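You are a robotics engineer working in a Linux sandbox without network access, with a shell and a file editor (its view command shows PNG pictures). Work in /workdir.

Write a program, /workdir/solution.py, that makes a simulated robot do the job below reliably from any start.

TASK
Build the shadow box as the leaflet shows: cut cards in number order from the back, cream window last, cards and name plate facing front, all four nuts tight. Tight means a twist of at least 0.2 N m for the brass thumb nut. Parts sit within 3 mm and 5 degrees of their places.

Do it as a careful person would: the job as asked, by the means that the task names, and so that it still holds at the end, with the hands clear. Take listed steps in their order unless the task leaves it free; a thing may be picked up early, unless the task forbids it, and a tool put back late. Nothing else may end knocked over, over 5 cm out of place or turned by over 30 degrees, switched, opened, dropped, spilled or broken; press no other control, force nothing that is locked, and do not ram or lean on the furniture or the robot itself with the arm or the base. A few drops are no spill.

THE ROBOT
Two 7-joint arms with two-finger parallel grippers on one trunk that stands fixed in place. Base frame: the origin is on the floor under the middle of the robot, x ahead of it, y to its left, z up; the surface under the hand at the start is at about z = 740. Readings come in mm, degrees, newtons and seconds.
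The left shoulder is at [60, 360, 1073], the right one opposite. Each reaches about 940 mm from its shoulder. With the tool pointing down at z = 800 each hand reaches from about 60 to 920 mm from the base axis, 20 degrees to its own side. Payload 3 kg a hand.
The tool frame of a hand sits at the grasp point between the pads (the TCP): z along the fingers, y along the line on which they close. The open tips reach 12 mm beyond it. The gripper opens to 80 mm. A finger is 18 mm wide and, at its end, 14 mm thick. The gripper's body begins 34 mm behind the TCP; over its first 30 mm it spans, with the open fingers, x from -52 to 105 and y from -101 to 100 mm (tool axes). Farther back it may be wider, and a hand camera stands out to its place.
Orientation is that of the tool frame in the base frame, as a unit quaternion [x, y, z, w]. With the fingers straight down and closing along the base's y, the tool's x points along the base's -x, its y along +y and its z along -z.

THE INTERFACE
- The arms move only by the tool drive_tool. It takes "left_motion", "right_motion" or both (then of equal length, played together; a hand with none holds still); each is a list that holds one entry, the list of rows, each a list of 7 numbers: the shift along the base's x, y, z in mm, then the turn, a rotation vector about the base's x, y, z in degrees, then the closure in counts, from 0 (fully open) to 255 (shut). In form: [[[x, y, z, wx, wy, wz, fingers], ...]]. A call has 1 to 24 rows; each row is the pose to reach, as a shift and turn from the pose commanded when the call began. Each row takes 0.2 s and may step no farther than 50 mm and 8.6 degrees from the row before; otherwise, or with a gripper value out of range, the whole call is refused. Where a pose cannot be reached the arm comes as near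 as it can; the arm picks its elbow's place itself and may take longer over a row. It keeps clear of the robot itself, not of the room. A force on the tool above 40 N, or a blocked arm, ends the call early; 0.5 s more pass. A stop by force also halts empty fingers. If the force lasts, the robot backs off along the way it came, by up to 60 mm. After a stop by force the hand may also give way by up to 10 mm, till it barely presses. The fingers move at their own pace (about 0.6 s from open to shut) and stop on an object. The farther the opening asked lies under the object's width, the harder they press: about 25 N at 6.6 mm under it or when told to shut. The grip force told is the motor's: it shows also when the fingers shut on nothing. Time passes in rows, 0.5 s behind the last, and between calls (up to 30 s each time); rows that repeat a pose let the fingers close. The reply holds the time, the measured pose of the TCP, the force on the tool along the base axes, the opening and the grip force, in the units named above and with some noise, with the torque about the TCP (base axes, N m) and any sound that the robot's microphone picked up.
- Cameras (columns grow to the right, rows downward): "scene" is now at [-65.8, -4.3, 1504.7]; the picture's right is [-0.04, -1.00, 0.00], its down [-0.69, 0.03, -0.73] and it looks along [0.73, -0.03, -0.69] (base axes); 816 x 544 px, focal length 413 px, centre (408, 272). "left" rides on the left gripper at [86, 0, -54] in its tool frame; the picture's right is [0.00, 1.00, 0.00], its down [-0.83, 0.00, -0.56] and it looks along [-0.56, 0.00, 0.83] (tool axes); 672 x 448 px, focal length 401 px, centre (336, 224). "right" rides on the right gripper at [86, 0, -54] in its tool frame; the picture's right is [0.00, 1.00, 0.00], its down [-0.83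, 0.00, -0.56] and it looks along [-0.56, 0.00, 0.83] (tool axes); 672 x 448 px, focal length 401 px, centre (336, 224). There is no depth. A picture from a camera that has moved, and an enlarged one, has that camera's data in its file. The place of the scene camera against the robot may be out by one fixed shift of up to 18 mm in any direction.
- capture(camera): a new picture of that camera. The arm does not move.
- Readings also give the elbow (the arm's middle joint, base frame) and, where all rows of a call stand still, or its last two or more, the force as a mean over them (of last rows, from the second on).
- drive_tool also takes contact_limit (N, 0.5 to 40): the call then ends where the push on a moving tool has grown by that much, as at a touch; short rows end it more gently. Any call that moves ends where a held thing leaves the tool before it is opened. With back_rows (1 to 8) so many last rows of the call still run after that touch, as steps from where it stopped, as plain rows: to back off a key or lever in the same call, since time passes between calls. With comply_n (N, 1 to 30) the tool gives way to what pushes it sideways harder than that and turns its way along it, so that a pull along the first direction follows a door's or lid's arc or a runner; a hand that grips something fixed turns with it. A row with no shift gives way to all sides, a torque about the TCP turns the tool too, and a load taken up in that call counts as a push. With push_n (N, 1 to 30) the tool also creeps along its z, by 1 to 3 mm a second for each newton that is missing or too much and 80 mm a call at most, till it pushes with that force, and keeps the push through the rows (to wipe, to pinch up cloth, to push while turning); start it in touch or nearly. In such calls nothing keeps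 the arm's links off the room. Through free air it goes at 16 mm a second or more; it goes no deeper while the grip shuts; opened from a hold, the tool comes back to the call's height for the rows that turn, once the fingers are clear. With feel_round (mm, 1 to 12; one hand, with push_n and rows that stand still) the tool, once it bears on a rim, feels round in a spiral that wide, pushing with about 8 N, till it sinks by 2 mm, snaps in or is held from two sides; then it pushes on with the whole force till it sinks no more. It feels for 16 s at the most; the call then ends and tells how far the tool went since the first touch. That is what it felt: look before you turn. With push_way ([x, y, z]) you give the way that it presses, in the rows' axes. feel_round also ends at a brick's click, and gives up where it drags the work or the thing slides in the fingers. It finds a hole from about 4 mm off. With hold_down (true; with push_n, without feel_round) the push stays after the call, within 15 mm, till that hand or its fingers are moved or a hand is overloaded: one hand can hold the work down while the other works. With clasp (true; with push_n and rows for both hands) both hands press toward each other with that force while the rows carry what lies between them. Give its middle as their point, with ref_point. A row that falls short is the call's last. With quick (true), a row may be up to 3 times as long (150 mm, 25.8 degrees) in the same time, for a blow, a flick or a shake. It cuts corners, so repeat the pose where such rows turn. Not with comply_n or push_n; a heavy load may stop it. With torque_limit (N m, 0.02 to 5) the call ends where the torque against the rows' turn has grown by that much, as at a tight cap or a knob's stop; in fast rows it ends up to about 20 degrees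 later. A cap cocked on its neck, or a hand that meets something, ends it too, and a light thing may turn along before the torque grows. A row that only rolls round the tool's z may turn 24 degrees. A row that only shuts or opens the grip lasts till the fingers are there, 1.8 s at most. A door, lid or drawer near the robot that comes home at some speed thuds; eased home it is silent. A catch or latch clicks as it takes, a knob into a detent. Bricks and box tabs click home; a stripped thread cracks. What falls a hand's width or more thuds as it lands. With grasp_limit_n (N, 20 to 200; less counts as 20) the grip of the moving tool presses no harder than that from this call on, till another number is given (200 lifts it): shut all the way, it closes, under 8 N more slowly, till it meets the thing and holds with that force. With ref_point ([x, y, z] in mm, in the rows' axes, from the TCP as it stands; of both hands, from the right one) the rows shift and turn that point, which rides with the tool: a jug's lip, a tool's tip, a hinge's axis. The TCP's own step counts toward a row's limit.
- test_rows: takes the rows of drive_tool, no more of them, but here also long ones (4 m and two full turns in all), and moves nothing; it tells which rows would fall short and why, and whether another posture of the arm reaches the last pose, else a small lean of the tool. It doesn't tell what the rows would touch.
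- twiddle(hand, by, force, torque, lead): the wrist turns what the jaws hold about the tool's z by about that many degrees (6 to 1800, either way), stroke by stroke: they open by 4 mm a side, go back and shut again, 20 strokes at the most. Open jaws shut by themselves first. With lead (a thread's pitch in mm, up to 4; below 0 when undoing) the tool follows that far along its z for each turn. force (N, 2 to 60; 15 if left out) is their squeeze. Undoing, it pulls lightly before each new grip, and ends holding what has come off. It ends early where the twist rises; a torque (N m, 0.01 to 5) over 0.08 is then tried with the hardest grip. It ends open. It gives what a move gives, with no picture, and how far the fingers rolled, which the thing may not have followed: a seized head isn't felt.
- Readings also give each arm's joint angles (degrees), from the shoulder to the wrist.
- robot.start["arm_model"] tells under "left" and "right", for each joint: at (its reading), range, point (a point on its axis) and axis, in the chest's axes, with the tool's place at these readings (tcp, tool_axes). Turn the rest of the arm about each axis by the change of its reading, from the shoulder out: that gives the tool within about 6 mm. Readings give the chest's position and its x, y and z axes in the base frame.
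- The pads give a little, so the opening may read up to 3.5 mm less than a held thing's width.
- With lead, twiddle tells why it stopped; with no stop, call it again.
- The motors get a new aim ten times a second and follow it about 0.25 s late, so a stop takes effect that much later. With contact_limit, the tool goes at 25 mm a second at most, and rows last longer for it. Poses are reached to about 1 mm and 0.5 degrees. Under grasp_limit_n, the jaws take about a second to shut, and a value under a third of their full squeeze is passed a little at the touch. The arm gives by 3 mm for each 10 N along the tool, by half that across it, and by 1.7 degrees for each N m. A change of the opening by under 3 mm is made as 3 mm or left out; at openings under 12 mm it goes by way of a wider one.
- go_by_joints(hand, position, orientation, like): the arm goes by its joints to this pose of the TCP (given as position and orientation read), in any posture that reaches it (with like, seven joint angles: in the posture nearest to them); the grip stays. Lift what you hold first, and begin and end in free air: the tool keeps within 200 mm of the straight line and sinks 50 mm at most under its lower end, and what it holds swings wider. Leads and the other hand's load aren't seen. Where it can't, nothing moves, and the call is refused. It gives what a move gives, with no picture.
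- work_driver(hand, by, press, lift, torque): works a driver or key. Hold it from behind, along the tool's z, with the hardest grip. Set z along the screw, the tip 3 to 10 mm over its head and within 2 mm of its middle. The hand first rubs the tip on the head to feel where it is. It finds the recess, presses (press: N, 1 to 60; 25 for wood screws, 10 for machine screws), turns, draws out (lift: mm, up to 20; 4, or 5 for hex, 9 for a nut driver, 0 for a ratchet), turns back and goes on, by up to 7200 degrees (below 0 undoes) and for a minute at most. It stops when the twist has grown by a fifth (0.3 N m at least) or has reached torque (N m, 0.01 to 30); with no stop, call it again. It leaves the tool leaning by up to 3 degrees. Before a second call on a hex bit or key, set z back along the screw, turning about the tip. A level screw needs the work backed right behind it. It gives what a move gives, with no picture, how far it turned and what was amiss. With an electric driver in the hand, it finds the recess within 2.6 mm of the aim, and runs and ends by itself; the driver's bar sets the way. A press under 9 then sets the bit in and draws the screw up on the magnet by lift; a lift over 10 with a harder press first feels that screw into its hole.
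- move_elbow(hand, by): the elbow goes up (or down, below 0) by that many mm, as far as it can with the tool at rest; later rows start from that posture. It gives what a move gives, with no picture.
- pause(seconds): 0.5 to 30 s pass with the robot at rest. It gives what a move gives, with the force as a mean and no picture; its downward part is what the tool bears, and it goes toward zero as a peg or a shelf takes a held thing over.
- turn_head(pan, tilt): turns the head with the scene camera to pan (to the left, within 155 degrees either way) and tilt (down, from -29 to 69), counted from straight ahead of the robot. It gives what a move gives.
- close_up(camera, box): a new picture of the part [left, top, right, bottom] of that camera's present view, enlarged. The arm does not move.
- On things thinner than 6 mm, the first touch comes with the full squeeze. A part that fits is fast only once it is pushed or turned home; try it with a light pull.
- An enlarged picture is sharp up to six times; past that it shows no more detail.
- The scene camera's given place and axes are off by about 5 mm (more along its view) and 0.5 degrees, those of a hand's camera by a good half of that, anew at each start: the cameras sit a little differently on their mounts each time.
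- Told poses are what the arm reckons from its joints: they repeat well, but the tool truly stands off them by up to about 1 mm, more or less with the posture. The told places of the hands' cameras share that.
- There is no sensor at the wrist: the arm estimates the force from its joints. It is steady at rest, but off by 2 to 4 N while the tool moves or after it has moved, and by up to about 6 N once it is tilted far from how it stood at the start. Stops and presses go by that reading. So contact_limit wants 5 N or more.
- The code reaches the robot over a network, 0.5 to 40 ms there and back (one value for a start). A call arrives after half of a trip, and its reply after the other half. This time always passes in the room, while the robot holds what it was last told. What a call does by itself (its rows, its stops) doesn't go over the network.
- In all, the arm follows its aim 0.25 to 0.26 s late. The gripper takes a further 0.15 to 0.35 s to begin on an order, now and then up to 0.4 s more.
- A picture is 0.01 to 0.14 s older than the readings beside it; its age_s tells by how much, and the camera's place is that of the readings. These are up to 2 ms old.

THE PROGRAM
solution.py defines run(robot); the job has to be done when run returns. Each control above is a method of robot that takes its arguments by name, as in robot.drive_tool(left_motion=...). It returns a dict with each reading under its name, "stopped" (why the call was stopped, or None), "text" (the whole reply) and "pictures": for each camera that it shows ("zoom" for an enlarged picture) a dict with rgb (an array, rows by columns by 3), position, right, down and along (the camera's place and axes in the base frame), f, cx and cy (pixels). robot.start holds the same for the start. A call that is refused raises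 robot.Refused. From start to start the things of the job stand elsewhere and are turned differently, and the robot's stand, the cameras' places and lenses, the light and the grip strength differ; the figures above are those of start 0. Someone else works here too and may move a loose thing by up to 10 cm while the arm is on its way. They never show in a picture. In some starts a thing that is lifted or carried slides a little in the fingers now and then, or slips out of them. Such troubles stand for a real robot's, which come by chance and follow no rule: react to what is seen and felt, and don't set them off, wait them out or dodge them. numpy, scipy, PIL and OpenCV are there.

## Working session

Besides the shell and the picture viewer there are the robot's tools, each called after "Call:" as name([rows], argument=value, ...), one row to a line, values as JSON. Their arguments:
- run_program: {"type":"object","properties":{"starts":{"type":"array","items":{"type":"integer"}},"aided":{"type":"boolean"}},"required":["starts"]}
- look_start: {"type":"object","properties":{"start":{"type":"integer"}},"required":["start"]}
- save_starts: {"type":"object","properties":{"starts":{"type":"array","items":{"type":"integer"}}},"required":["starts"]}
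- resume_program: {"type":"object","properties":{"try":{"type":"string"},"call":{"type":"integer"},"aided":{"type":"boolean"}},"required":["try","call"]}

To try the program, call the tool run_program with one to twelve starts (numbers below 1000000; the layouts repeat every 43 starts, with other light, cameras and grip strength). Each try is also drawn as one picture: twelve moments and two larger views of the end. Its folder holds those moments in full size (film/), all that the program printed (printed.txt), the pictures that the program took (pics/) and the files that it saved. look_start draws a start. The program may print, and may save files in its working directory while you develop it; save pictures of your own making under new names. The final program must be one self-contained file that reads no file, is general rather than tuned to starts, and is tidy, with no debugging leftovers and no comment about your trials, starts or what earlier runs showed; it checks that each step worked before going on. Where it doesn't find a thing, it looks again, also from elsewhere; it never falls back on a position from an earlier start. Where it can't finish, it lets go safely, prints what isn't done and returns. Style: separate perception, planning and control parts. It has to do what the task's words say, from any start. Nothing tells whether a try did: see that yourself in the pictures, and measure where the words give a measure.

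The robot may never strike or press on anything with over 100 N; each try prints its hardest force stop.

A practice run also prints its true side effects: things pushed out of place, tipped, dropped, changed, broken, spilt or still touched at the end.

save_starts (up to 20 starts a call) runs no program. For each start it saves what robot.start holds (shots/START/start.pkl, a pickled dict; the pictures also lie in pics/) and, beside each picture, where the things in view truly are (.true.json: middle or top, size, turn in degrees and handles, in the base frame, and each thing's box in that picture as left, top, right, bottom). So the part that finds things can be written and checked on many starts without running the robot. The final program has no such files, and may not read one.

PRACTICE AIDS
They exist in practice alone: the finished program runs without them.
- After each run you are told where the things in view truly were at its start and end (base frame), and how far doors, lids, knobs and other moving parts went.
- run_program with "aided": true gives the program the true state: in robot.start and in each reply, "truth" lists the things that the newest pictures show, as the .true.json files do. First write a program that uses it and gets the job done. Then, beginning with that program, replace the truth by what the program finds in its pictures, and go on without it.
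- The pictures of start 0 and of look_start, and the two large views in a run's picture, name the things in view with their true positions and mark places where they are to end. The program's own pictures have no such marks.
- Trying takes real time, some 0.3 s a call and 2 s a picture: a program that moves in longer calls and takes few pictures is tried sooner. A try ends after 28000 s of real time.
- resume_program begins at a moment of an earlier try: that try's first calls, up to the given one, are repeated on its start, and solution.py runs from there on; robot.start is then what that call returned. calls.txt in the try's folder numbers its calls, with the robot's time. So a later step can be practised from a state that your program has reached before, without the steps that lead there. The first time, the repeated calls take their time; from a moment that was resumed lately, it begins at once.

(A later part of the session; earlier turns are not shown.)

```bash
cd /workdir; cat src/00_head.py src/10_geometry.py src/20_parts.py
```

```text
"""Builds the paper-cut shadow box with two arms."""

import copy
import functools
import itertools
import math
from dataclasses import dataclass

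import cv2
import numpy as np
from numpy.linalg import inv, norm
from scipy.ndimage import gaussian_filter1d
from scipy.optimize import linear_sum_assignment
from scipy.spatial.transform import Rotation

# ======================================================================================
# Geometry: poses are 4 x 4 matrices, lengths are mm and angles are degrees
# ======================================================================================


def twist(x=0.0, y=0.0, z=0.0, roll=0.0, pitch=0.0, yaw=0.0):
    """The pose made of a shift and a rotation vector."""
    pose = np.eye(4)
    pose[:3, :3] = Rotation.from_rotvec([roll, pitch, yaw], degrees=True).as_matrix()
    pose[:3, 3] = x, y, z
    return pose


def untwist(pose):
    """The shift and the rotation vector of a pose."""
    return np.r_[pose[:3, 3], Rotation.from_matrix(pose[:3, :3]).as_rotvec(degrees=True)]


def apply(pose, points):
    return np.asarray(points, float) @ pose[:3, :3].T + pose[:3, 3]


def shifted(pose, x=0.0, y=0.0, z=0.0):
    """The pose moved along the robot's axes."""
    return twist(x, y, z) @ pose


def raised(pose, height):
    """The pose lifted to at least that height."""
    return shifted(pose, z=max(0.0, height - pose[2, 3]))


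def heading(pose):
    return math.degrees(math.atan2(pose[1, 0], pose[0, 0]))


def upright(pose):
    """The pose with its place and heading, but without its tilt."""
    return twist(*pose[:3, 3], yaw=heading(pose))


def wrap(angle):
    return (angle + 180.0) % 360.0 - 180.0


def gap(a, b):
    """Distance and angle between two poses."""
    step = untwist(inv(a) @ b)
    return norm(step[:3]), norm(step[3:])


def between(a, b, step=None, count=None):
    """Poses on the straight way from `a` to `b`, at most `step` mm and 7 degrees apart."""
    distance, angle = gap(a, b)
    count = count or max(1, math.ceil(distance / step), math.ceil(angle / 7))
    whole = untwist(inv(a) @ b)
    return [a @ twist(*whole * (i + 1) / count) for i in range(count)]


def unit(vectors):
    return vectors / np.maximum(norm(vectors, axis=-1, keepdims=True), 1e-9)


class Shape:
    """Sample points on the edges of a thing, and the solid blocks that hide what is behind."""

    def __init__(self, spacing=3.0):
        self.spacing = spacing
        self.points = np.zeros((0, 3))
        self.tangents = np.zeros((0, 3))
        self.bulges = np.zeros(0)
        self.faces = np.zeros((0, 2, 3))
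        self.blocks = []

    def _add(self, points, tangents, bulge=0.0, faces=0.0):
        self.points = np.vstack([self.points, points])
        self.tangents = np.vstack([self.tangents, np.broadcast_to(tangents, points.shape)])
        self.bulges = np.r_[self.bulges, np.broadcast_to(bulge, len(points))]
        self.faces = np.vstack([self.faces, np.broadcast_to(faces, (len(points), 2, 3))])
        return self

    def line(self, a, b, bulge=0.0, faces=0.0):
        a, b = np.array(a, float), np.array(b, float)
        count = max(1, round(norm(b - a) / self.spacing))
        along = (np.arange(count) + 0.5) / count
        return self._add(a + along[:, None] * (b - a), unit(b - a), bulge, faces)

    def rim(self, a, b, outward, thickness):
        """A stretch of a thin sheet's rim in the y-z plane; it shows only as an outline."""
        for side in (-1, 1):
            x = side * thickness / 2
            self.line((x, *a), (x, *b), faces=[(side, 0, 0), (0, *outward)])
        return self

    def path(self, *corners):
        for a, b in zip(corners, corners[1:]):
            self.line(a, b)
        return self

    def rectangle(self, xs, ys, z):
        (x0, x1), (y0, y1) = xs, ys
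        return self.path((x0, y0, z), (x1, y0, z), (x1, y1, z), (x0, y1, z), (x0, y0, z))

    def ring(self, x, y, z, radius, count=16, underside=False):
        """A level circle; the rim of an underside shows only as an outline."""
        angle = np.arange(count) * 2 * np.pi / count
        cos, sin, zero = np.cos(angle), np.sin(angle), np.zeros(count)
        outward, down = np.c_[cos, sin, zero], np.c_[zero, zero, zero - 1]
        return self._add(outward * radius + (x, y, z), np.c_[-sin, cos, zero],
                         faces=np.stack([outward, down], axis=1) * underside)

    def post(self, x, y, zs, radius):
        """The two outlines of an upright cylinder, which depend on the point of view."""
        for bulge in (radius, -radius):
            self.line((x, y, zs[0]), (x, y, zs[1]), bulge)
        return self

    def solid(self, xs, ys, zs):
        self.blocks.append((np.eye(4), np.array([xs, ys, zs], float).T))
        return self

    def slab(self, xs, ys, zs):
        """A solid block with its top and upright edges."""
        for x, y in itertools.product(xs, ys):
            self.line((x, y, zs[0]), (x, y, zs[1]))
        return self.rectangle(xs, ys, zs[1]).solid(xs, ys, zs)

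    def include(self, other, pose):
        self.blocks += [(pose @ frame, bounds) for frame, bounds in other.blocks]
        turn = pose[:3, :3].T
        return self._add(apply(pose, other.points), other.tangents @ turn, other.bulges,
                         other.faces @ turn)


class Body:
    """A pose being estimated: `expected` is the guess and `slack` its spread in six axes."""

    def __init__(self, shape, pose, slack=None):
        self.shape = shape
        self.pose = self.expected = pose
        self.slack = None if slack is None else np.array(slack, float)

    def expect(self, pose, slack):
        self.pose = self.expected = pose
        self.slack = np.array(slack, float)
        return self

    def blocks(self):
        return [(self.pose @ frame, bounds) for frame, bounds in self.shape.blocks]


# ======================================================================================
# The kit: each shape has x to the back, y to the left and its origin at the bottom
# ======================================================================================

TABLE_Z = 740.0
TABLE = Body(Shape(), twist(z=TABLE_Z))
MAT_TOP = 2.1

RODS = [(62.0, 87.0), (62.0, -87.0), (-62.0, 87.0), (-62.0, -87.0)]
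BASE_TOP = 22.0
ROD_TOP = 149.0
SIDE_HEIGHT = 112.0
SIDE_MIDDLE = -3.0
GROOVES = [55.0 - 11.0 * k for k in range(11)]
CARD_THICKNESS = 1.5
CARD_FACES = (-CARD_THICKNESS / 2, CARD_THICKNESS / 2)
CARD_EDGE = 77.0
CARD_SHOULDER = 98.5
CARD_HEIGHT = 110.6
NAME_HEIGHT = 22.0
PLATE_THICKNESS = 5.0
KNOB_TOP = 28.3
NUT_HEIGHT = 12.0
NUT_RADIUS = 12.9
RACK_TOP = 26.0
POCKET = twist(-1.5, -115.0, 12.0)

# The cards from the back: name, place of the numbered tab, and colour.
CARDS = [("blue card 1", 52, (70, 115, 165)), ("yellow card 2", 0, (170, 140, 35)),
         ("purple card 3", -52, (100, 70, 145)), ("teal card 4", 26, (25, 100, 105)),
         ("beige card 5", -26, (165, 150, 120)), ("brown card 6", 52, (70, 42, 28)),
         ("red card 7", 0, (150, 40, 35)), ("white card 8", -52, (175, 170, 165)),
         ("pink card 9", 26, (165, 85, 120)), ("green card 10", -26, (50, 115, 45)),
         ("cream window", None, (170, 160, 140))]
CARD_NAMES = [name for name, _, _ in CARDS]

# Where the parts are kept in the rack and in the tray.
RACK_SLOTS = [twist(-119.7 + 23.6 * i, 0.0, 12.0, pitch=1.8) for i in range(len(CARDS))]
RACK_SIDE = POCKET @ twist(y=-SIDE_MIDDLE)
TRAY_SIDE = twist(-48.0, -134.0, 18.0, yaw=180)
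TRAY_PLATE = twist(z=30.0)
TRAY_NAME = twist(-153.5, 0.0, 18.3)
TRAY_NUTS = [twist(-103.8, y, 18.3) for y in (66.0, 20.0, -26.0, -72.0)]

# Where they go on the base.
BOX_SIDES = [twist(0.0, 87.0, BASE_TOP), twist(0.0, -87.0, BASE_TOP, yaw=180)]
BOX_CARDS = [twist(x, 0.0, BASE_TOP) for x in GROOVES]
BOX_NAME = twist(-84.0, 0.0, 14.7)
BOX_PLATE = twist(z=BASE_TOP + SIDE_HEIGHT)
BOX_NUTS = [twist(x, y, BASE_TOP + SIDE_HEIGHT + PLATE_THICKNESS) for x, y in RODS]


def pads_shape():
    """The black pads of the fully open fingers, in the tool frame."""
    shape = Shape(0.8)
    for side in (1, -1):
        shape.path((9, side * 40.3, 9.3), (9, side * 49.3, 9.3), (9, side * 49.5, -4.9),
                   (-4, side * 49, -5))
    return shape


def board_shape(xs, ys, top):
    return Shape(5).slab(xs, ys, (MAT_TOP, top)).rectangle(xs, ys, MAT_TOP)


def base_shape():
    shape = board_shape((-96, 80), (-103, 103), BASE_TOP)
    for x, y in RODS:
        shape.post(x, y, (BASE_TOP + 2, ROD_TOP - 1), 3).ring(x, y, ROD_TOP, 2, 8)
    return shape.include(Shape(3).rectangle((-87, -81), (-37, 37), BASE_TOP), np.eye(4))


def side_shape():
    top = SIDE_HEIGHT
    shape = Shape(3).solid((-75, 75), (-9, 9), (0, top)).solid((-75, 75), (-15, 0), (0, top - 8))
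    shape.path((-59, -15, top), (-75, -15, top), (-75, 9, top), (75, 9, top), (75, -15, top),
               (59, -15, top))
    shape.path((-75, -15, 0), (-75, 9, 0), (75, 9, 0), (75, -15, 0))
    for x, y in itertools.product((-75, 75), (-15, 9)):
        shape.line((x, y, 0), (x, y, top))
    for x in (-62, 62):
        shape.ring(x, 0, top, 3.5)
    for x in GROOVES:
        shape.path((x - 4, -15, top), (x - 4, -9, top), (x + 4, -9, top), (x + 4, -15, top))
    return shape


def crest_shape(tab):
    """The top edge of a card, with its tab."""
    shape, low, high = Shape(2), CARD_SHOULDER, CARD_HEIGHT
    if tab is None:
        return shape.rim((-CARD_EDGE, high), (CARD_EDGE, high), (0, 1), CARD_THICKNESS)
    shape.rim((tab - 8, high), (tab + 8, high), (0, 1), CARD_THICKNESS)
    for side in (-1, 1):
        y = tab + 11 * side
        shape.rim((y, low), (side * CARD_EDGE, low), (0, 1), CARD_THICKNESS)
        shape.rim((y, low + 1), (y, high - 2), (side, 0), CARD_THICKNESS)
    return shape.solid(CARD_FACES, (tab - 11, tab + 11), (low - 1, high))


def card_shape(tab):
    shape = crest_shape(tab)
    height = CARD_HEIGHT if tab is None else CARD_SHOULDER
    for side in (-1, 1):
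        shape.rim((side * CARD_EDGE, 0), (side * CARD_EDGE, height), (side, 0), CARD_THICKNESS)
    shape.rim((-CARD_EDGE, 0), (CARD_EDGE, 0), (0, -1), CARD_THICKNESS)
    return shape.solid(CARD_FACES, (-CARD_EDGE, CARD_EDGE), (0, height))


def name_shape():
    xs, ys = (-1.6, 1.6), (-35, 35)
    return Shape(2).slab(xs, ys, (0, NAME_HEIGHT)).rectangle(xs, ys, 0)


def plate_shape():
    shape = Shape(4).rectangle((-75, 75), (-96, 96), PLATE_THICKNESS)
    for x, y in RODS:
        shape.ring(x, y, PLATE_THICKNESS, 3.5, 12)
    shape.ring(0, 0, KNOB_TOP, 9, 24).ring(0, 0, KNOB_TOP - 2, 11, 24).post(0, 0, (16, 26), 11)
    return shape.solid((-7.5, 7.5), (-7.5, 7.5), (PLATE_THICKNESS, KNOB_TOP))


def nut_shape():
    shape = Shape(1.5).ring(0, 0, NUT_HEIGHT, 12.2, 32).ring(0, 0, NUT_HEIGHT, 3.3, 12)
    shape.ring(0, 0, 3.7, NUT_RADIUS, 32, underside=True).post(0, 0, (4, 11), NUT_RADIUS)
    return shape.solid((-8, 8), (-8, 8), (3, NUT_HEIGHT))


def rack_shape():
    shape = board_shape((-133, 133), (-137, 93.5), RACK_TOP)
    return shape.rectangle((-77.5, 74.5), (-128, -102), RACK_TOP)


def tray_shape():
    shape = board_shape((-180, 84), (-153, 109), 18)
    for y in (-50, 50):
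        shape.rectangle((-70, 70), (y - 4.8, y + 4.8), 30)
    shape.slab((-160, -146), (-41, 41), (18, 26))
    return shape.solid((-129, 33), (-149, -113), (18, 26))
```

```bash
cd /workdir; cat src/30_fitting.py src/40_finding.py src/50_bench.py
```

```text
# ======================================================================================
# Perception, part 1: fitting the edges of known shapes to pictures
# ======================================================================================

ORIENTATIONS = 12
EDGE_THRESHOLD = 2.5


class View:
    """A picture, the told pose of its camera and the corrections to that pose."""

    def __init__(self, picture, mount, sway, blocks):
        self.image = picture["rgb"].astype(np.float32)
        self.focal = float(picture["f"])
        self.centre = np.array([picture["cx"], picture["cy"]], float) - 0.5
        axes = np.column_stack([picture["right"], picture["down"], picture["along"]])
        self.told = np.eye(4)
        self.told[:3, :3] = Rotation.from_matrix(axes).as_matrix()
        self.told[:3, 3] = picture["position"]
        self.mount = mount
        self.sway = Body(None, np.eye(4), sway)
        self.blocks = blocks

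    @property
    def pose(self):
        return self.told @ self.sway.pose @ self.mount.pose

    def pixels(self, local):
        return self.focal * local[..., :2] / np.maximum(local[..., 2:], 1.0) + self.centre

    def project(self, points):
        return self.pixels(apply(inv(self.pose), points))

    def contains(self, pixels, margin=0.0):
        size = np.array(self.image.shape[1::-1]) - 1.0
        return np.all((pixels >= margin) & (pixels <= size - margin), axis=-1)

    def sample(self, pixels):
        """Colours at a 2-d array of pixel positions."""
        pixels = np.ascontiguousarray(pixels, np.float32)
        return cv2.remap(self.image, pixels, None, cv2.INTER_LINEAR,
                         borderMode=cv2.BORDER_REPLICATE)

    def unhidden(self, points, bodies):
        """Which points no block of the robot or of the bodies hides."""
        eye = self.pose[:3, 3]
        clear = np.ones(len(points), bool)
        for frame, bounds in self.blocks + [b for body in bodies for b in body.blocks()]:
            back = inv(frame)
            start = apply(back, eye)
            way = apply(back, points) - start
            way[np.abs(way) < 1e-9] = 1e-9
            low, high = (bounds[0] + 0.2 - start) / way, (bounds[1] - 0.2 - start) / way
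            enter = np.minimum(low, high).max(axis=1)
            leave = np.maximum(low, high).min(axis=1)
            clear &= ~((enter < leave) & (enter < 1.0) & (enter > 0.0))
        return clear

    def edge_maps(self):
        """For each orientation, how much every pixel looks like an edge (0 to 1)."""
        smooth = cv2.GaussianBlur(self.image, (0, 0), 0.7)
        dx = cv2.Sobel(smooth, cv2.CV_32F, 1, 0) / 8
        dy = cv2.Sobel(smooth, cv2.CV_32F, 0, 1) / 8
        xx, xy, yy = (dx * dx).sum(2), (dx * dy).sum(2), (dy * dy).sum(2)
        maps = []
        for angle in np.arange(ORIENTATIONS) * math.pi / ORIENTATIONS:
            cos, sin = math.cos(angle), math.sin(angle)
            across = np.maximum(cos * cos * xx + 2 * cos * sin * xy + sin * sin * yy, 0)
            along = np.maximum(xx + yy - across, 0)
            strength = np.maximum(np.sqrt(across) - 2 * np.sqrt(along) - 1, 0)
            maps.append(strength / (strength + 5))
        return maps


class Outline:
    """The visible edge samples of one body in one view, and the picture's edges near them."""

    def __init__(self, view, body, scene):
        self.view, self.body = view, body
        shape, relative = body.shape, inv(view.pose) @ body.pose
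        rays = shape.points - inv(relative)[:3, 3]
        sideways = unit(np.cross(shape.tangents, rays))
        points = shape.points + shape.bulges[:, None] * sideways
        local = apply(relative, points)
        keep = (local[:, 2] > 20) & view.contains(view.pixels(local), 4)
        keep &= np.einsum("ijk,ik->ij", shape.faces, rays).prod(axis=1) <= 0
        others = [body] + [other for other in scene if other is not body]
        keep[keep] = view.unhidden(apply(body.pose, points[keep]), others)
        self.points = points[keep]
        self.normals = unit((sideways[keep] @ relative[:3, :3].T)[:, :2])
        self.pixels = view.pixels(local[keep])
        self.scale = view.focal / np.median(local[keep, 2]) if keep.any() else 1.0
        self.targets = self.pixels
        self.found = np.zeros(len(self.points), bool)

    def search(self, reach):
        """Looks across each sample for the nearest clear edge within `reach` mm."""
        if not len(self.points):
            return self
        self.reach = float(np.clip(reach * self.scale, 2.0, 40.0))
        half = math.ceil(self.reach) + 2
        offsets = np.arange(-half, half + 0.01, 0.5)
        tangents = self.normals[:, ::-1] * (1, -1)
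        line = self.pixels[:, None] + offsets[None, :, None] * self.normals[:, None]
        profile = np.mean([self.view.sample(line + step * tangents[:, None])
                           for step in (-2, -1, 0, 1, 2)], axis=0)
        slope = norm(gaussian_filter1d(profile, 1.4, axis=1, order=1), axis=2) * 2
        left, mid, right = slope[:, :-2], slope[:, 1:-1], slope[:, 2:]
        peak = (mid > left) & (mid >= right) & (mid > EDGE_THRESHOLD)
        peak &= np.abs(offsets[1:-1]) <= self.reach
        nearness = np.exp(-0.5 * (offsets[1:-1] / (0.6 * self.reach)) ** 2)
        best = np.argmax(peak * np.sqrt(np.minimum(mid, 20)) * nearness, axis=1)
        pick = np.arange(len(best)), best
        bend = np.minimum(left[pick] - 2 * mid[pick] + right[pick], -1e-6)
        place = offsets[1:-1][best] + np.clip(0.25 * (left[pick] - right[pick]) / bend, -0.5, 0.5)
        self.targets = self.pixels + place[:, None] * self.normals
        self.found = peak[pick]
        return self

    def linearise(self):
        """Pixel misfits, and their change with twists of the body and of the camera."""
        relative = inv(self.view.pose) @ self.body.pose
        local = apply(relative, self.points)
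        misfit = ((self.view.pixels(local) - self.targets) * self.normals).sum(1)
        depth = local[:, 2:]
        lean = (self.normals * local[:, :2]).sum(1, keepdims=True) / depth
        slope = np.c_[self.normals, -lean] * self.view.focal / depth
        own = slope @ relative[:3, :3]
        by_body = np.c_[own, np.radians(np.cross(self.points, own))]
        by_camera = -np.c_[slope, np.radians(np.cross(local, slope))]
        return misfit, by_body, by_camera

    def matched(self, tolerance=0.5):
        """Which samples have an edge of the picture within `tolerance` mm."""
        if not len(self.points):
            return self.found
        return self.found & (np.abs(self.linearise()[0]) < max(0.9, tolerance * self.scale))


def solve_step(outlines, unknowns):
    """One robust Gauss-Newton step on the poses of the unknowns."""
    slot = {id(unknown): 6 * i for i, unknown in enumerate(unknowns)}
    stiffness = np.concatenate([1 / np.maximum(u.slack, 1e-3) ** 2 for u in unknowns])
    strain = np.concatenate([untwist(inv(u.expected) @ u.pose) for u in unknowns])
    normal, pull = np.diag(stiffness), -stiffness * strain
    for outline in outlines:
        if not outline.found.any():
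            continue
        misfit, by_body, by_camera = outline.linearise()
        cutoff = max(1.2, 0.8 * outline.reach)
        weight = outline.found * np.maximum(1 - (misfit / cutoff) ** 2, 0) ** 2
        weight /= (0.3 + 0.25 * cutoff) ** 2
        rows = np.zeros((len(misfit), len(pull)))
        for unknown, part in ((outline.body, by_body), (outline.view.mount, by_camera),
                              (outline.view.sway, by_camera)):
            if id(unknown) in slot:
                rows[:, slot[id(unknown)]:slot[id(unknown)] + 6] = part
        normal += rows.T @ (rows * weight[:, None])
        pull -= rows.T @ (weight * misfit)
    for unknown, step in zip(unknowns, np.linalg.solve(normal, pull).reshape(-1, 6)):
        unknown.pose = unknown.pose @ twist(*step)


def fit(views, bodies, scene=(), also=(), reaches=(2.5, 1.5, 0.9, 0.6, 0.5), known=()):
    """Refines the bodies' poses (and the unknowns in `also`) until their edges fit the views.

    `known` holds further pairs of a view and a body whose pose is certain. Gives for each body
    the share of its visible samples that lie on edges of the pictures.
    """
    scene = list(bodies) + [body for body in scene if body not in bodies]
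    unknowns = list(bodies) + list(also)
    for reach in reaches:
        outlines = [Outline(view, body, scene).search(reach) for view in views for body in bodies]
        outlines += [Outline(view, body, ()).search(reach) for view, body in known]
        for _ in range(3):
            solve_step(outlines, unknowns)
    return [matched_share([o for o in outlines if o.body is body]) for body in bodies]


def matched_share(outlines, tolerance=0.5):
    matched = np.concatenate([outline.matched(tolerance) for outline in outlines])
    return matched.sum() / max(len(matched), 20)


def support(views, body, scene=(), tolerance=0.5):
    """The share of a body's visible samples on edges of the pictures, as it stands."""
    outlines = [Outline(view, body, scene).search(2 * tolerance) for view in views]
    return matched_share(outlines, tolerance)


def snap(views, body, spans, step, scene=()):
    """Moves a body to the best pose on a grid of twists, `step` mm apart at its rim."""
    radius = norm(body.shape.points, axis=1).max()
    steps = [step] * 3 + [math.degrees(step / radius)] * 3
    ranges = [np.arange(-math.ceil(span / size), math.ceil(span / size) + 1) * size
              for span, size in zip(spans, steps)]
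    grid = np.array(list(itertools.product(*ranges)))
    turns = Rotation.from_rotvec(grid[:, 3:], degrees=True).as_matrix()
    score = -0.02 * norm(grid / np.maximum(spans, 1e-6), axis=1) ** 2
    for view in views:
        outline = Outline(view, body, scene)
        if len(outline.points) < 10:
            continue
        chosen = np.linspace(0, len(outline.points) - 1, min(250, len(outline.points))).astype(int)
        angles = np.arctan2(outline.normals[chosen, 1], outline.normals[chosen, 0])
        bins = np.round(angles / np.pi * ORIENTATIONS).astype(int) % ORIENTATIONS
        width = 2 * int(0.4 * step * outline.scale) + 1
        maps = np.array([cv2.blur(cv2.dilate(m, np.ones((width, width))), (width, width))
                         for m in view.edge_maps])
        relative = inv(view.pose) @ body.pose
        for first in range(0, len(grid), 4000):
            part = slice(first, first + 4000)
            moved = outline.points[chosen] @ turns[part].transpose(0, 2, 1) + grid[part, None, :3]
            pixels = np.round(view.pixels(apply(relative, moved))).astype(int)
            columns = np.clip(pixels[..., 0], 0, maps.shape[2] - 1)
            rows = np.clip(pixels[..., 1], 0, maps.shape[1] - 1)
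            score[part] += maps[bins, rows, columns].sum(1) / 250
    body.pose = body.pose @ twist(*grid[np.argmax(score)])


# ======================================================================================
# Perception, part 2: finding the kit on the cutting mat
# ======================================================================================

MAT, DARK_WOOD, LIGHT_WOOD = (70, 102, 88), (102, 71, 52), (160, 117, 73)
MAP_CELL = 4.0
MAP_XS, MAP_YS = np.arange(200, 1150, MAP_CELL), np.arange(-900, 700, MAP_CELL)

# How a fixture looks from above: colour, weight, and the patch's extent in x and y.
FOOTPRINTS = {
    "tray": [(LIGHT_WOOD, 2.0, (-192, -80), (-110, 105)), (MAT, 1.0, (-222, -202), (-150, 105)),
             (LIGHT_WOOD, 0.5, (-80, 80), (-105, 105)), (LIGHT_WOOD, -0.5, (-180, 0), (115, 130)),
             (MAT, 0.5, (-190, -140), (-175, -155))],
    "base": [(DARK_WOOD, 2.0, (-96, 80), (-103, 103)), (DARK_WOOD, -2.4, (-116, 100), (-123, 123)),
             (DARK_WOOD, 1.8, (-100, 84), (-107, 107))],
    "rack": [(LIGHT_WOOD, 1.0, (-150, -118), (-135, 92)), (MAT, 1.0, (-178, -158), (-135, 92)),
             (MAT, -1.5, (-118, 130), (-135, 92)), (MAT, 0.5, (-150, -70), (100, 125)),
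             (MAT, 0.3, (-150, -110), (-160, -142)), (LIGHT_WOOD, 0.3, (-118, -70), (-135, -85))],
}


def likeness(colours, reference):
    """How alike colours are (0 to 1); brightness counts less than hue."""
    ratio = np.log((np.asarray(colours, float) + 8) / (np.asarray(reference, float) + 8))
    brightness = ratio.mean(axis=-1)
    hue = norm(ratio - brightness[..., None], axis=-1)
    return np.exp(-0.5 * ((brightness / 0.3) ** 2 + (hue / 0.16) ** 2))


class TableMap:
    """The table as seen from above, with colours balanced on the green mat."""

    def __init__(self, view):
        xs, ys = np.meshgrid(MAP_XS, MAP_YS, indexing="ij")
        pixels = view.project(np.dstack([xs, ys, np.full(xs.shape, TABLE_Z + 20)]))
        colours = view.sample(pixels)
        self.free = view.contains(pixels)
        green = self.free & (colours[..., 1] > 1.15 * colours[..., 0])
        self.balance = MAT / np.median(colours[green], axis=0) if green.any() else np.ones(3)
        self.colours = colours * self.balance

    @staticmethod
    def cells(pose, xs, ys, origin):
        corners = apply(pose, [(x, y, 0) for x, y in zip(np.repeat(xs, 2), ys + ys[::-1])])
        return np.round((corners[:, 1::-1] - origin) / MAP_CELL).astype(np.int32)

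    def find(self, name, yaws):
        """The pose at which a fixture's footprint fits best; its area is then struck out."""
        patches, half = FOOTPRINTS[name], 70
        layers = {colour: (likeness(self.colours, colour) * self.free).astype(np.float32)
                  for colour, *_ in patches}
        best, pose = -np.inf, None
        for yaw in yaws:
            score = 0.0
            for colour, weight, xs, ys in patches:
                kernel = np.zeros((2 * half + 1,) * 2, np.float32)
                cv2.fillConvexPoly(kernel, self.cells(twist(yaw=yaw), xs, ys, -half * MAP_CELL), 1)
                score += weight * cv2.filter2D(layers[colour], -1, kernel / kernel.sum(),
                                               borderType=cv2.BORDER_CONSTANT)
            row, column = np.unravel_index(np.argmax(score), score.shape)
            if score[row, column] > best:
                best, pose = score[row, column], twist(MAP_XS[row], MAP_YS[column], TABLE_Z, yaw=yaw)
        taken = np.zeros(self.free.shape, np.uint8)
        cv2.fillConvexPoly(taken, self.cells(pose, *patches[0][2:], (MAP_YS[0], MAP_XS[0])), 1)
        self.free &= taken == 0
        return pose


def identify_cards(views, rack, balance):
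    """For each card, the number of the rack's slot that holds it, told by tab and colour."""
    view = views[0]
    tabs = {tab for _, tab, _ in CARDS}
    evidence = np.zeros((len(CARDS), len(RACK_SLOTS)))
    for slot, seat in enumerate(RACK_SLOTS):
        crests = {tab: Body(crest_shape(tab), rack.pose @ seat,
                            (0.3, 0.5, 0.2, 0.1, 1.5, 0.2)) for tab in tabs}
        shares = {tab: fit(views, [crest], reaches=(2.5, 1.2, 0.6))[0]
                  for tab, crest in crests.items()}
        bar = np.array([[(-0.75, y, CARD_SHOULDER - 3) for y in range(-70, 71, 4)]])
        pixels = view.project(apply(crests[max(shares, key=shares.get)].pose, bar))
        colour = np.median(view.sample(pixels)[0], axis=0) * balance
        for card, (_, tab, paint) in enumerate(CARDS):
            evidence[card, slot] = 3 * shares[tab] + likeness(colour, paint) ** 0.25
    return linear_sum_assignment(evidence, maximize=True)[1]


# ======================================================================================
# Perception, part 3: the cameras, and what is known about the bench
# ======================================================================================

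# How far a thing may be from where it is expected: x, y, z, roll, pitch, yaw.
ON_TABLE = (3.0, 3.0, 0.1, 0.02, 0.02, 2.0)
ANYWHERE = (30.0, 30.0, 0.05, 0.02, 0.02, 3.0)
SEATED = (0.6, 0.6, 0.4, 0.25, 0.25, 0.4)
LEANING = (0.15, 0.6, 0.08, 0.04, 1.7, 0.08)
ON_PEG = (1.2, 1.2, 0.5, 0.2, 0.2, 0.01)

SEEN, CLEARLY_SEEN = 0.5, 0.92


def on_table(pose):
    return twist(pose[0, 3], pose[1, 3], TABLE_Z, yaw=heading(pose))


class Thing(Body):
    """A body in a holder (the table, a fixture or a hand), within `play` of its `seat` there."""

    def __init__(self, name, shape, holder, seat, play):
        super().__init__(shape, None)
        self.name = name
        self.put(holder, seat, play)

    def put(self, holder, seat, play):
        self.holder, self.seat, self.play = holder, seat, play
        self.relative = seat
        self.predict()

    def predict(self):
        self.expect(self.holder.pose @ self.seat, self.play)
        self.pose = self.holder.pose @ self.relative

    def keep(self):
        """Takes the present pose as the newest measurement."""
        if self.holder is TABLE:
            self.put(TABLE, inv(TABLE.pose) @ on_table(self.pose), self.play)
        self.relative = inv(self.holder.pose) @ self.pose


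class Cameras:
    """Takes pictures, and holds each camera's correction to its told pose."""

    def __init__(self, arms):
        self.arms = arms
        self.mounts = {hand.name: Body(None, np.eye(4), (4, 4, 4, 0.4, 0.4, 0.4))
                       for hand in arms.hands}
        self.mounts["scene"] = Body(None, np.eye(4), (15, 15, 15, 0.6, 0.6, 0.6))
        self.wide = None
        self.on_hand = {}

    def _view(self, picture, camera):
        return View(picture, self.mounts[camera], (0.4, 0.4, 0.4, 0.04, 0.04, 0.04),
                    [block for hand in self.arms.hands for block in hand.blocks()])

    def _capture(self, camera):
        return self._view(self.arms.call("capture", camera=camera)["pictures"][camera], camera)

    def overview(self, pan, tilt):
        self.arms.call("turn_head", pan=pan, tilt=tilt)
        self.arms.call("pause", seconds=0.5)
        self.wide = self._capture("scene")
        return self.wide

    def capture(self, hand):
        """A hand camera's picture, with the camera's place reckoned from that of the fingers."""
        view = self._capture(hand.name)
        on_hand = self.on_hand.setdefault(hand, inv(hand.pose) @ view.told)
        view.told[:3, 3] += hand.pose[:3, 3] - (view.told @ inv(on_hand))[:3, 3]
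        return view

    def sight_pads(self, hand, views):
        """Pairs the views, set in the tool frame, with the open pads, and lines the camera up."""
        pads = Body(pads_shape(), np.eye(4))
        views = [copy.copy(view) for view in views]
        for view in views:
            view.told, view.sway, view.blocks = self.on_hand[hand], Body(None, np.eye(4)), []
        seen = Body(pads.shape, pads.pose)
        snap(views, seen, (9, 7, 9, 0, 0, 0), 0.8)
        view.mount.pose = inv(view.told) @ inv(seen.pose) @ view.pose
        return [(view, pads) for view in views]

    def zoom(self, points, margin=4.0):
        """The head camera's picture of just these points."""
        size = np.array(self.wide.image.shape[1::-1], float)
        pixels = self.wide.project(points)
        low, high = pixels.min(axis=0) - margin, pixels.max(axis=0) + margin
        extent = size * np.clip(((high - low) / size).max(), 1 / 6, 1)
        corner = np.clip((low + high - extent) / 2, 0, size - extent)
        box = [int(round(value)) for value in (*corner, *(corner + extent))]
        reply = self.arms.call("close_up", camera="scene", box=box)
        return self._view(reply["pictures"]["zoom"], "scene")


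class Bench:
    """The three fixtures and the parts, each with its holder."""

    def __init__(self):
        self.base = Thing("base", base_shape(), TABLE, np.eye(4), ON_TABLE)
        self.rack = Thing("rack", rack_shape(), TABLE, np.eye(4), ON_TABLE)
        self.tray = Thing("tray", tray_shape(), TABLE, np.eye(4), ON_TABLE)
        self.fixtures = [self.base, self.rack, self.tray]
        self.sides = [Thing("left side", side_shape(), self.rack, RACK_SIDE, SEATED),
                      Thing("right side", side_shape(), self.tray, TRAY_SIDE, SEATED)]
        self.cards = [Thing(name, card_shape(tab), self.rack, slot, LEANING)
                      for (name, tab, _), slot in zip(CARDS, RACK_SLOTS)]
        self.name_plate = Thing("name plate", name_shape(), self.tray, TRAY_NAME, LEANING)
        self.top_plate = Thing("top plate", plate_shape(), self.tray, TRAY_PLATE, SEATED)
        self.nuts = [Thing(f"nut {i + 1}", nut_shape(), self.tray, seat, ON_PEG)
                     for i, seat in enumerate(TRAY_NUTS)]
        self.parts = self.sides + self.cards + [self.name_plate, self.top_plate] + self.nuts
        self.things = self.fixtures + self.parts

    def predict(self):
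        for thing in self.things:
            thing.predict()

    def place(self, fixture, pose):
        fixture.put(TABLE, inv(TABLE.pose) @ pose, ON_TABLE)
        self.predict()

    def load(self, fixture):
        return [part for part in self.parts if part.holder is fixture]

    def assembly(self, fixture):
        """A fixture with its load as one body, and all the other things."""
        shape = Shape().include(fixture.shape, np.eye(4))
        load = self.load(fixture)
        for part in load:
            shape.include(part.shape, part.relative)
        others = [thing for thing in self.things if thing is not fixture and thing not in load]
        return Body(shape, fixture.pose, ON_TABLE), others

    def outline(self, *things):
        return np.vstack([apply(thing.pose, thing.shape.points) for thing in things])

    def track(self, fixture, views, reach=9.0, turn=3.0):
        """Looks for a fixture within `reach` mm and `turn` degrees; gives how well it fits."""
        self.predict()
        body, others = self.assembly(fixture)
        sways, reaches = [view.sway for view in views], (2, 1.2, 0.7, 0.5)
        for step in (6.0, 1.5):
            if reach > 2 * step:
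                snap(views, body, (reach, reach, 0, 0, 0, turn), step, others)
                reach, turn = 1.5 * step, 0.5 * step
        share, = fit(views, [body.expect(body.pose, ON_TABLE)], others, sways, reaches)
        if share >= SEEN:
            self.place(fixture, on_table(body.pose))
        return share

    def measure(self, things, views, mounts=(), known=()):
        """Refines the things' poses together; gives how well each one fits."""
        self.predict()
        unknowns = [view.sway for view in views] + list(mounts)
        shares = fit(views, things, self.things, unknowns, known=known)
        for i, thing in enumerate(things):
            if shares[i] < CLEARLY_SEEN and thing in self.parts:
                shares[i] = self._second_look(thing, views, shares[i])
        for thing, share in zip(things, shares):
            if share >= SEEN:
                thing.keep()
        self.predict()
        return shares

    def _second_look(self, part, views, share):
        """Searches all of a part's play for a pose that fits clearly better."""
        other = Body(part.shape, part.expected)
        scene = [thing for thing in self.things if thing is not part]
        snap(views, other, [3 * play if play >= 1 else 0 for play in part.play], 1.0, scene)
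        better, = fit(views, [other.expect(other.pose, part.play)], scene, (), (1.5, 0.9, 0.6, 0.5))
        if better < share + 0.04:
            return share
        part.pose = other.pose
        return better

    def discover(self, cameras, wide):
        """Finds the fixtures and sorts out the cards, in the head camera's own frame."""
        table = TableMap(wide)
        self.place(self.tray, table.find("tray", range(-40, 41, 4)))
        self.place(self.base, table.find("base", range(-90, 90, 4)))
        self.place(self.rack, table.find("rack", range(-40, 41, 4)))
        views = [cameras.zoom(self.outline(fixture, *self.load(fixture)), 10)
                 for fixture in self.fixtures]
        rough = (4, 4, 15, 0.5, 0.5, 2)
        for fixture, view in zip(self.fixtures, views):
            starts = [fixture.pose]
            if fixture is self.base:
                starts.append(fixture.pose @ twist(-16, yaw=180))
            found = []
            for start in starts:
                self.place(fixture, start)
                body, others = self.assembly(fixture)
                snap([view], body, (21, 21, 18, 0, 0, 6), 3.0, others)
                share, = fit([view], [body.expect(body.pose, rough)], others, (), (4, 2.5, 1.5, 0.8))
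                found.append((share, body.pose))
            self.place(fixture, max(found, key=lambda entry: entry[0])[1])
        slots = identify_cards(views[1:], self.rack, table.balance)
        for card, slot in zip(self.cards, slots):
            card.put(self.rack, RACK_SLOTS[slot], LEANING)
        return views

    def calibrate(self, head_views, hand_views, pads):
        """Fits the cameras' mounts and the fixtures together; gives the worst view's fit."""
        bodies = [self.assembly(fixture)[0] for fixture in self.fixtures]
        for body in bodies:
            body.expected, body.slack = on_table(body.pose), np.array(ANYWHERE)
        fit(head_views, bodies, (), [head_views[0].mount])
        layout = Shape()
        for body in bodies:
            layout.include(body.shape, inv(bodies[0].pose) @ body.pose)
        for view in hand_views:
            seen = Body(layout, bodies[0].pose)
            snap([view], seen, (39, 39, 6, 0, 0, 0), 3.0)
            fit([view], [seen.expect(seen.pose, (3, 3, 3, 0.6, 0.6, 0.6))], reaches=(3, 2, 1.2, 0.8))
            view.sway.pose = inv(view.told) @ bodies[0].pose @ inv(seen.pose) @ view.pose
        views = head_views + hand_views
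        mounts = list({id(view.mount): view.mount for view in views}.values())
        fit(views, bodies, (), mounts + [view.sway for view in hand_views],
            (2, 1.5, 1, 0.7, 0.5), pads)
        for fixture, body in zip(self.fixtures, bodies):
            self.place(fixture, on_table(body.pose))
        self.measure(self.things, views, mounts, pads)
        return min(matched_share([Outline(view, thing, self.things).search(1.0)
                                  for thing in self.things]) for view in views)
```

```bash
cd /workdir; cat src/60_planning.py src/70_control.py
```

```text
# ======================================================================================
# Planning: grasps, reach and the way of the base
# ======================================================================================

DOWN = twist(pitch=180)
WRIST_BACK, WRIST_OFFSET, ARM_LENGTH = 207.0, 88.0, 710.0
CLEAR_Z = TABLE_Z + ROD_TOP + 22.0
HAND_CLEAR_Z = CLEAR_Z + 25.0
LOOK_HEIGHT = 45.0
FINGER_THICKNESS = 14.0


def tool(x=0.0, y=0.0, z=0.0, yaw=0.0, lean=0.0):
    """Fingers down; at yaw 0 the camera faces the robot, and `lean` tips the wrist that way."""
    return twist(x, y, z, yaw=yaw) @ twist(pitch=-lean) @ DOWN


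def stretch(hand, pose):
    """The distance from shoulder to wrist that a pose needs."""
    way = apply(pose, (0, 0, -WRIST_BACK)) - hand.shoulder
    along = way @ pose[:3, 2]
    return math.hypot(along, norm(way - along * pose[:3, 2]) - WRIST_OFFSET)


def reachable(hand, *poses):
    return all(stretch(hand, pose) <= ARM_LENGTH for pose in poses)


@dataclass
class Step:
    """How one part gets from where it is kept to its seat on the base."""

    part: Thing
    seat: np.ndarray
    grasps: list        # (hand, the hand's pose on the part), the best first
    opening: float      # of the fingers round the part
    width: float        # of the part between the pads
    entry: float        # height over the seat at which the part engages
    leads: list         # the points of the part that engage
    play: tuple         # how far the part may be off in the fingers
    retreat: tuple = (-40.0, 0.0)
    standoff: float = 0.0

    def gate(self, pose):
        """Where the part passes on its way out of storage: above everything, nearer the robot."""
        return raised(upright(pose) @ twist(*self.retreat), CLEAR_Z)

    def pick_poses(self, pose, grasp):
        level = upright(pose)
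        return [level @ grasp, shifted(level, z=LOOK_HEIGHT) @ grasp, self.gate(pose) @ grasp]

    def place_poses(self, base, grasp):
        seat = base @ self.seat
        return [seat @ grasp, raised(shifted(seat, z=self.entry + 10), CLEAR_Z) @ grasp]

    def choose_grasp(self, base):
        for hand, grasp in self.grasps:
            if reachable(hand, *self.pick_poses(self.part.pose, grasp),
                         *self.place_poses(base, grasp)):
                return hand, grasp
        return None

    def neighbours(self, bench):
        """The parts that the fingers have to get past."""
        return []

    def approach(self, bench, grasp):
        """The pose in which the open fingers come down on the part."""
        pose = upright(self.part.pose) @ grasp
        pose[:3, 3] = (self.part.pose @ grasp)[:3, 3]
        return pose

    def way_in(self, target):
        """The part's poses from just over its seat's mouth until it is engaged."""
        return [shifted(target, z=self.entry + 3), shifted(target, z=self.entry - 5)]


class CardStep(Step):
    def neighbours(self, bench):
        return [card for card in bench.cards if card is not self.part
                and card.holder is self.part.holder and gap(card.pose, self.part.pose)[0] < 30]

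    def approach(self, bench, grasp):
        """Midway between this card's tab and the tabs in line with it."""
        pose = super().approach(bench, grasp)
        play = (self.opening - self.width) / 2
        low, high = -play, play
        for card in self.neighbours(bench):
            points = apply(inv(pose) @ card.pose, card.shape.points)
            across = points[(np.abs(points[:, 0]) < 12) & (points[:, 2] < 12), 1]
            room = self.opening / 2 + FINGER_THICKNESS
            low = max([low, *across[across < 0] + room])
            high = min([high, *across[across > 0] - room])
        return pose @ twist(y=(low + high) / 2)

    def way_in(self, target):
        """One corner goes in first and is set against its groove's bottom, which frees the other."""
        corner = twist(y=CARD_EDGE)
        return [target @ twist(0, shift, self.entry - depth) @ corner @ twist(roll=-tilt) @ inv(corner)
                for depth, shift, tilt in ((-4, -2, 2.5), (3, -2, 2.5), (3, 1, 2.5), (11, 1, 2.5),
                                           (15, 0, 0))]


def plan_steps(bench, left, right):
    """The leaflet's steps, in its order."""
    steps = []
    for side, seat, hands in zip(bench.sides, BOX_SIDES, ((left, right), (right, left))):
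        grasps = [(hand, tool(0, SIDE_MIDDLE, SIDE_HEIGHT - 8, heading(seat), lean))
                  for lean in (0, 6) for hand in hands]
        steps.append(Step(side, seat, grasps, 44, 24, ROD_TOP - BASE_TOP, [(62, 0, 0), (-62, 0, 0)],
                          (3, 0.5, 3, 0.4, 2, 0.4), (-50 * seat[0, 0], 0)))
    for card, seat, (_, tab, _) in zip(bench.cards, BOX_CARDS, CARDS):
        grasps = [(left, tool(0, tab or 0, CARD_SHOULDER + 14, -90))]
        steps.append(CardStep(card, seat, grasps, 12.5, CARD_THICKNESS, SIDE_HEIGHT,
                              [(0, CARD_EDGE, 0), (0, -CARD_EDGE, 0)], (0.6, 3, 3, 2, 0.5, 0.5), (0, 40)))
    grasps = [(right, tool(-7.5, 0, NAME_HEIGHT + 3, 0, 24))]
    steps.append(Step(bench.name_plate, BOX_NAME, grasps, 80, 70, BASE_TOP - BOX_NAME[2, 3],
                      [(0, 35, 0), (0, -35, 0)], (2, 0.5, 2, 0.5, 4, 2), standoff=30))
    grasps = [(right, tool(0, 0, KNOB_TOP - 4, 0, lean)) for lean in (0, 6, 12, 18)]
    steps.append(Step(bench.top_plate, BOX_PLATE, grasps, 40, 22, ROD_TOP - BOX_PLATE[2, 3],
                      [(x, y, 0) for x, y in RODS], (1.5, 0.5, 1.5, 0.4, 1.5, 1)))
    for nut, seat in zip(bench.nuts, BOX_NUTS):
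        grasps = [(right, tool(0, 0, NUT_HEIGHT + 2.5, 90))]
        steps.append(Step(nut, seat, grasps, 38, 25, ROD_TOP - seat[2, 3], [(0, 0, 0)],
                          (0.5, 2, 1.5, 2, 0.3, 0.01)))
    return steps


def towing_distance(rack, steps):
    """How far the rack has to come forward for every card in it to be within reach."""
    for distance in range(0, 150, 5):
        shift = rack.pose @ twist(-distance) @ inv(rack.pose)
        if all(reachable(hand, *step.pick_poses(shift @ step.part.pose, grasp))
               for step in steps if step.part.holder is rack and step.part.name in CARD_NAMES
               for hand, grasp in step.grasps):
            break
    return distance


def gap_mouth(bench):
    """The middle between the front corners of the rack and of the tray, which face each other."""
    corners = np.array([apply(bench.rack.pose, (-133, -137, 0)),
                        apply(bench.tray.pose, (-180, 109, 0))])
    return corners[:, 0].min(), corners[:, 1].mean()


def work_place(bench, steps):
    """Where the base is built up: facing the robot, in the gap, as far out as the hands reach."""
    front, middle = gap_mouth(bench)
    x = min(front - 20 - towing_distance(bench.rack, steps), 560)
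    while x > 440 and not all(
            any(reachable(hand, *step.place_poses(twist(x + 8, middle, TABLE_Z), grasp))
                for hand, grasp in step.grasps) for step in steps):
        x -= 10
    return twist(x, middle, TABLE_Z)


def base_route(bench, goal):
    """Poses that take the base out of the gap, turn it where there is room, and end at `goal`."""
    pose, stops = bench.base.pose, []
    yaw = heading(pose)
    if abs(yaw) > 25:
        front, middle = gap_mouth(bench)
        turning_place = twist(min(front - 100, goal[0, 3]), middle, TABLE_Z)
        if gap(upright(pose), turning_place)[0] > 25:
            yaw = 90 * round(yaw / 90)
            stops.append(turning_place @ twist(yaw=yaw))
        stops += [turning_place @ twist(yaw=yaw * share) for share in (0.5, 0)]
    route = []
    for stop in stops + [goal]:
        distance, angle = gap(pose, stop)
        route += between(pose, stop, count=max(1, math.ceil(distance / 14), math.ceil(angle / 4)))
        pose = stop
    return route


def rod_grasps(left, right, route):
    """The two hands' poses on the base that carry it farthest, and how many poses that is."""
    best = {}, 0
    for rods in itertools.permutations(np.array(RODS), 2):
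        yaw = math.degrees(math.atan2(*(rods[0] - rods[1])[::-1]))
        grasps = {left: tool(*rods[0], ROD_TOP - 10, yaw - 180, 15),
                  right: tool(*rods[1], ROD_TOP - 10, yaw, 15)}
        count = len(list(itertools.takewhile(
            lambda pose: (pose @ grasps[left] - pose @ grasps[right])[1, 3] > 110
            and all(reachable(hand, pose @ grasp) for hand, grasp in grasps.items()), route)))
        if count > best[1]:
            best = grasps, count
    return best


# ======================================================================================
# Control: moving the arms and the fingers
# ======================================================================================

ROW_LIMIT = 24
FAST, SLOW = 42.0, 15.0
FULL_OPENING = 80.0


class Setback(Exception):
    """Something went wrong that a new attempt may mend."""


class Hand(Body):
    """An arm's newest readings, and the pose (`aim`) and closure it was last told."""

    def __init__(self, name, start):
        super().__init__(Shape(), np.eye(4))
        self.name = name
        self.outward = 1.0 if name == "left" else -1.0
        self.shoulder = start["chest position"] + np.dot(start["arm_model"][name]["point"][0],
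                                                         start["chest axes"])
        self.closure = 0
        self.read(start)
        self.aim = self.pose

    def read(self, reply):
        if f"{self.name}_position" not in reply:
            return
        self.pose = twist(*reply[f"{self.name}_position"])
        self.pose[:3, :3] = Rotation.from_quat(reply[f"{self.name}_orientation"]).as_matrix()
        self.opening = reply[f"{self.name}_gripper_width"]
        self.force = np.array(reply[f"{self.name}_ft_force"])
        self.elbow = np.array(reply[f"{self.name}_elbow"])

    def blocks(self):
        """Boxes round the fingers, palm, camera, wrist and forearm."""
        half = self.opening / 2
        shape = Shape().solid((-28, 28), (-104, 104), (-105, -34))
        shape.solid((-50, 50), (-50, 50), (-280, -100)).solid((25, 110), (-20, 20), (-100, -30))
        shape.solid((-10, 10), (half, half + 18), (-40, 12))
        shape.solid((-10, 10), (-half - 18, -half), (-40, 12))
        way = apply(self.pose, (0, 0, -207)) - self.elbow
        forearm = twist(*self.elbow)
        forearm[:3, :3] = Rotation.align_vectors([way], [(1, 0, 0)])[0].as_matrix()
        shape.include(Shape().solid((0, norm(way)), (-75, 75), (-75, 75)), inv(self.pose) @ forearm)
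        return [(self.pose @ frame, bounds) for frame, bounds in shape.blocks]


class Arms:
    def __init__(self, robot):
        self.robot = robot
        self.hands = self.left, self.right = [Hand(name, robot.start) for name in ("left", "right")]

    def call(self, control, **arguments):
        try:
            reply = getattr(self.robot, control)(**arguments)
        except self.robot.Refused as refusal:
            raise Setback(f"{control} was refused: {refusal}") from refusal
        for hand in self.hands:
            hand.read(reply)
        return reply

    def follow(self, paths, **options):
        """Drives hands along equally long lists of poses; gives why it stopped, or None."""
        for first in range(0, max(map(len, paths.values())), ROW_LIMIT):
            motions = {}
            for hand, path in paths.items():
                rows = [[*map(float, pose[:3, 3] - hand.aim[:3, 3]),
                         *map(float, untwist(pose @ inv(hand.aim))[3:]), hand.closure]
                        for pose in path[first:first + ROW_LIMIT]]
                motions[f"{hand.name}_motion"] = [rows]
            stopped = self.call("drive_tool", **motions, **options)["stopped"]
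            for hand, path in paths.items():
                hand.aim = path[:first + ROW_LIMIT][-1]
                distance, angle = gap(hand.aim, hand.pose)
                if distance > 5 or angle > 2.5:
                    stopped = stopped or f"the {hand.name} hand fell short"
            if stopped:
                for hand in paths:
                    hand.aim = hand.pose
                return stopped
        return None

    def move(self, hand, *poses, step=FAST):
        """A move through free air, by way of the given poses."""
        path, start = [], hand.aim
        for pose in poses:
            if max(gap(start, pose)) > 0.01:
                path += between(start, pose, step) + [pose]
            start = pose
        stopped = self.follow({hand: path or [start]})
        if stopped:
            raise Setback(stopped)

    def move_both(self, poses, step=FAST, **options):
        count = max(len(between(hand.aim, pose, step)) for hand, pose in poses.items())
        stopped = self.follow({hand: between(hand.aim, pose, count=count) + [pose]
                               for hand, pose in poses.items()}, **options)
        if stopped:
            raise Setback(stopped)

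    def travel(self, hand, height, *poses):
        """Up to `height`, across to above the first pose, and on through the poses."""
        self.move(hand, raised(hand.aim, height), raised(poses[0], height), *poses)
        hand.aim = between(hand.aim, hand.pose, count=2)[0]

    def feel(self, hand, poses, force):
        """A slow move down that ends at a lasting touch; gives the height that is left."""
        path = [pose for a, b in zip([hand.aim] + poses, poses) for pose in between(a, b, 5.0)]
        free = hand.force[2]
        for _ in range(4):
            if not path or not self.follow({hand: path}, contact_limit=force):
                break
            if hand.force[2] - free > 0.6 * force:
                break
            path = [pose for pose in path if pose[2, 3] < hand.pose[2, 3] - 0.5]
        return hand.pose[2, 3] - poses[-1][2, 3]

    def set_opening(self, hand, opening):
        """The fingers go to this opening during the next move."""
        hand.closure = int(round(255 * (1 - opening / FULL_OPENING)))

    def grip(self, openings):
        """Opens or shuts the fingers, and waits until they are at rest."""
        for hand, opening in openings.items():
            self.set_opening(hand, opening)
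        before = None
        for _ in range(4):
            self.follow({hand: [hand.aim] for hand in openings})
            now = np.array([hand.opening for hand in openings])
            if before is not None and np.abs(now - before).max() < 0.5:
                return
            before = now
```

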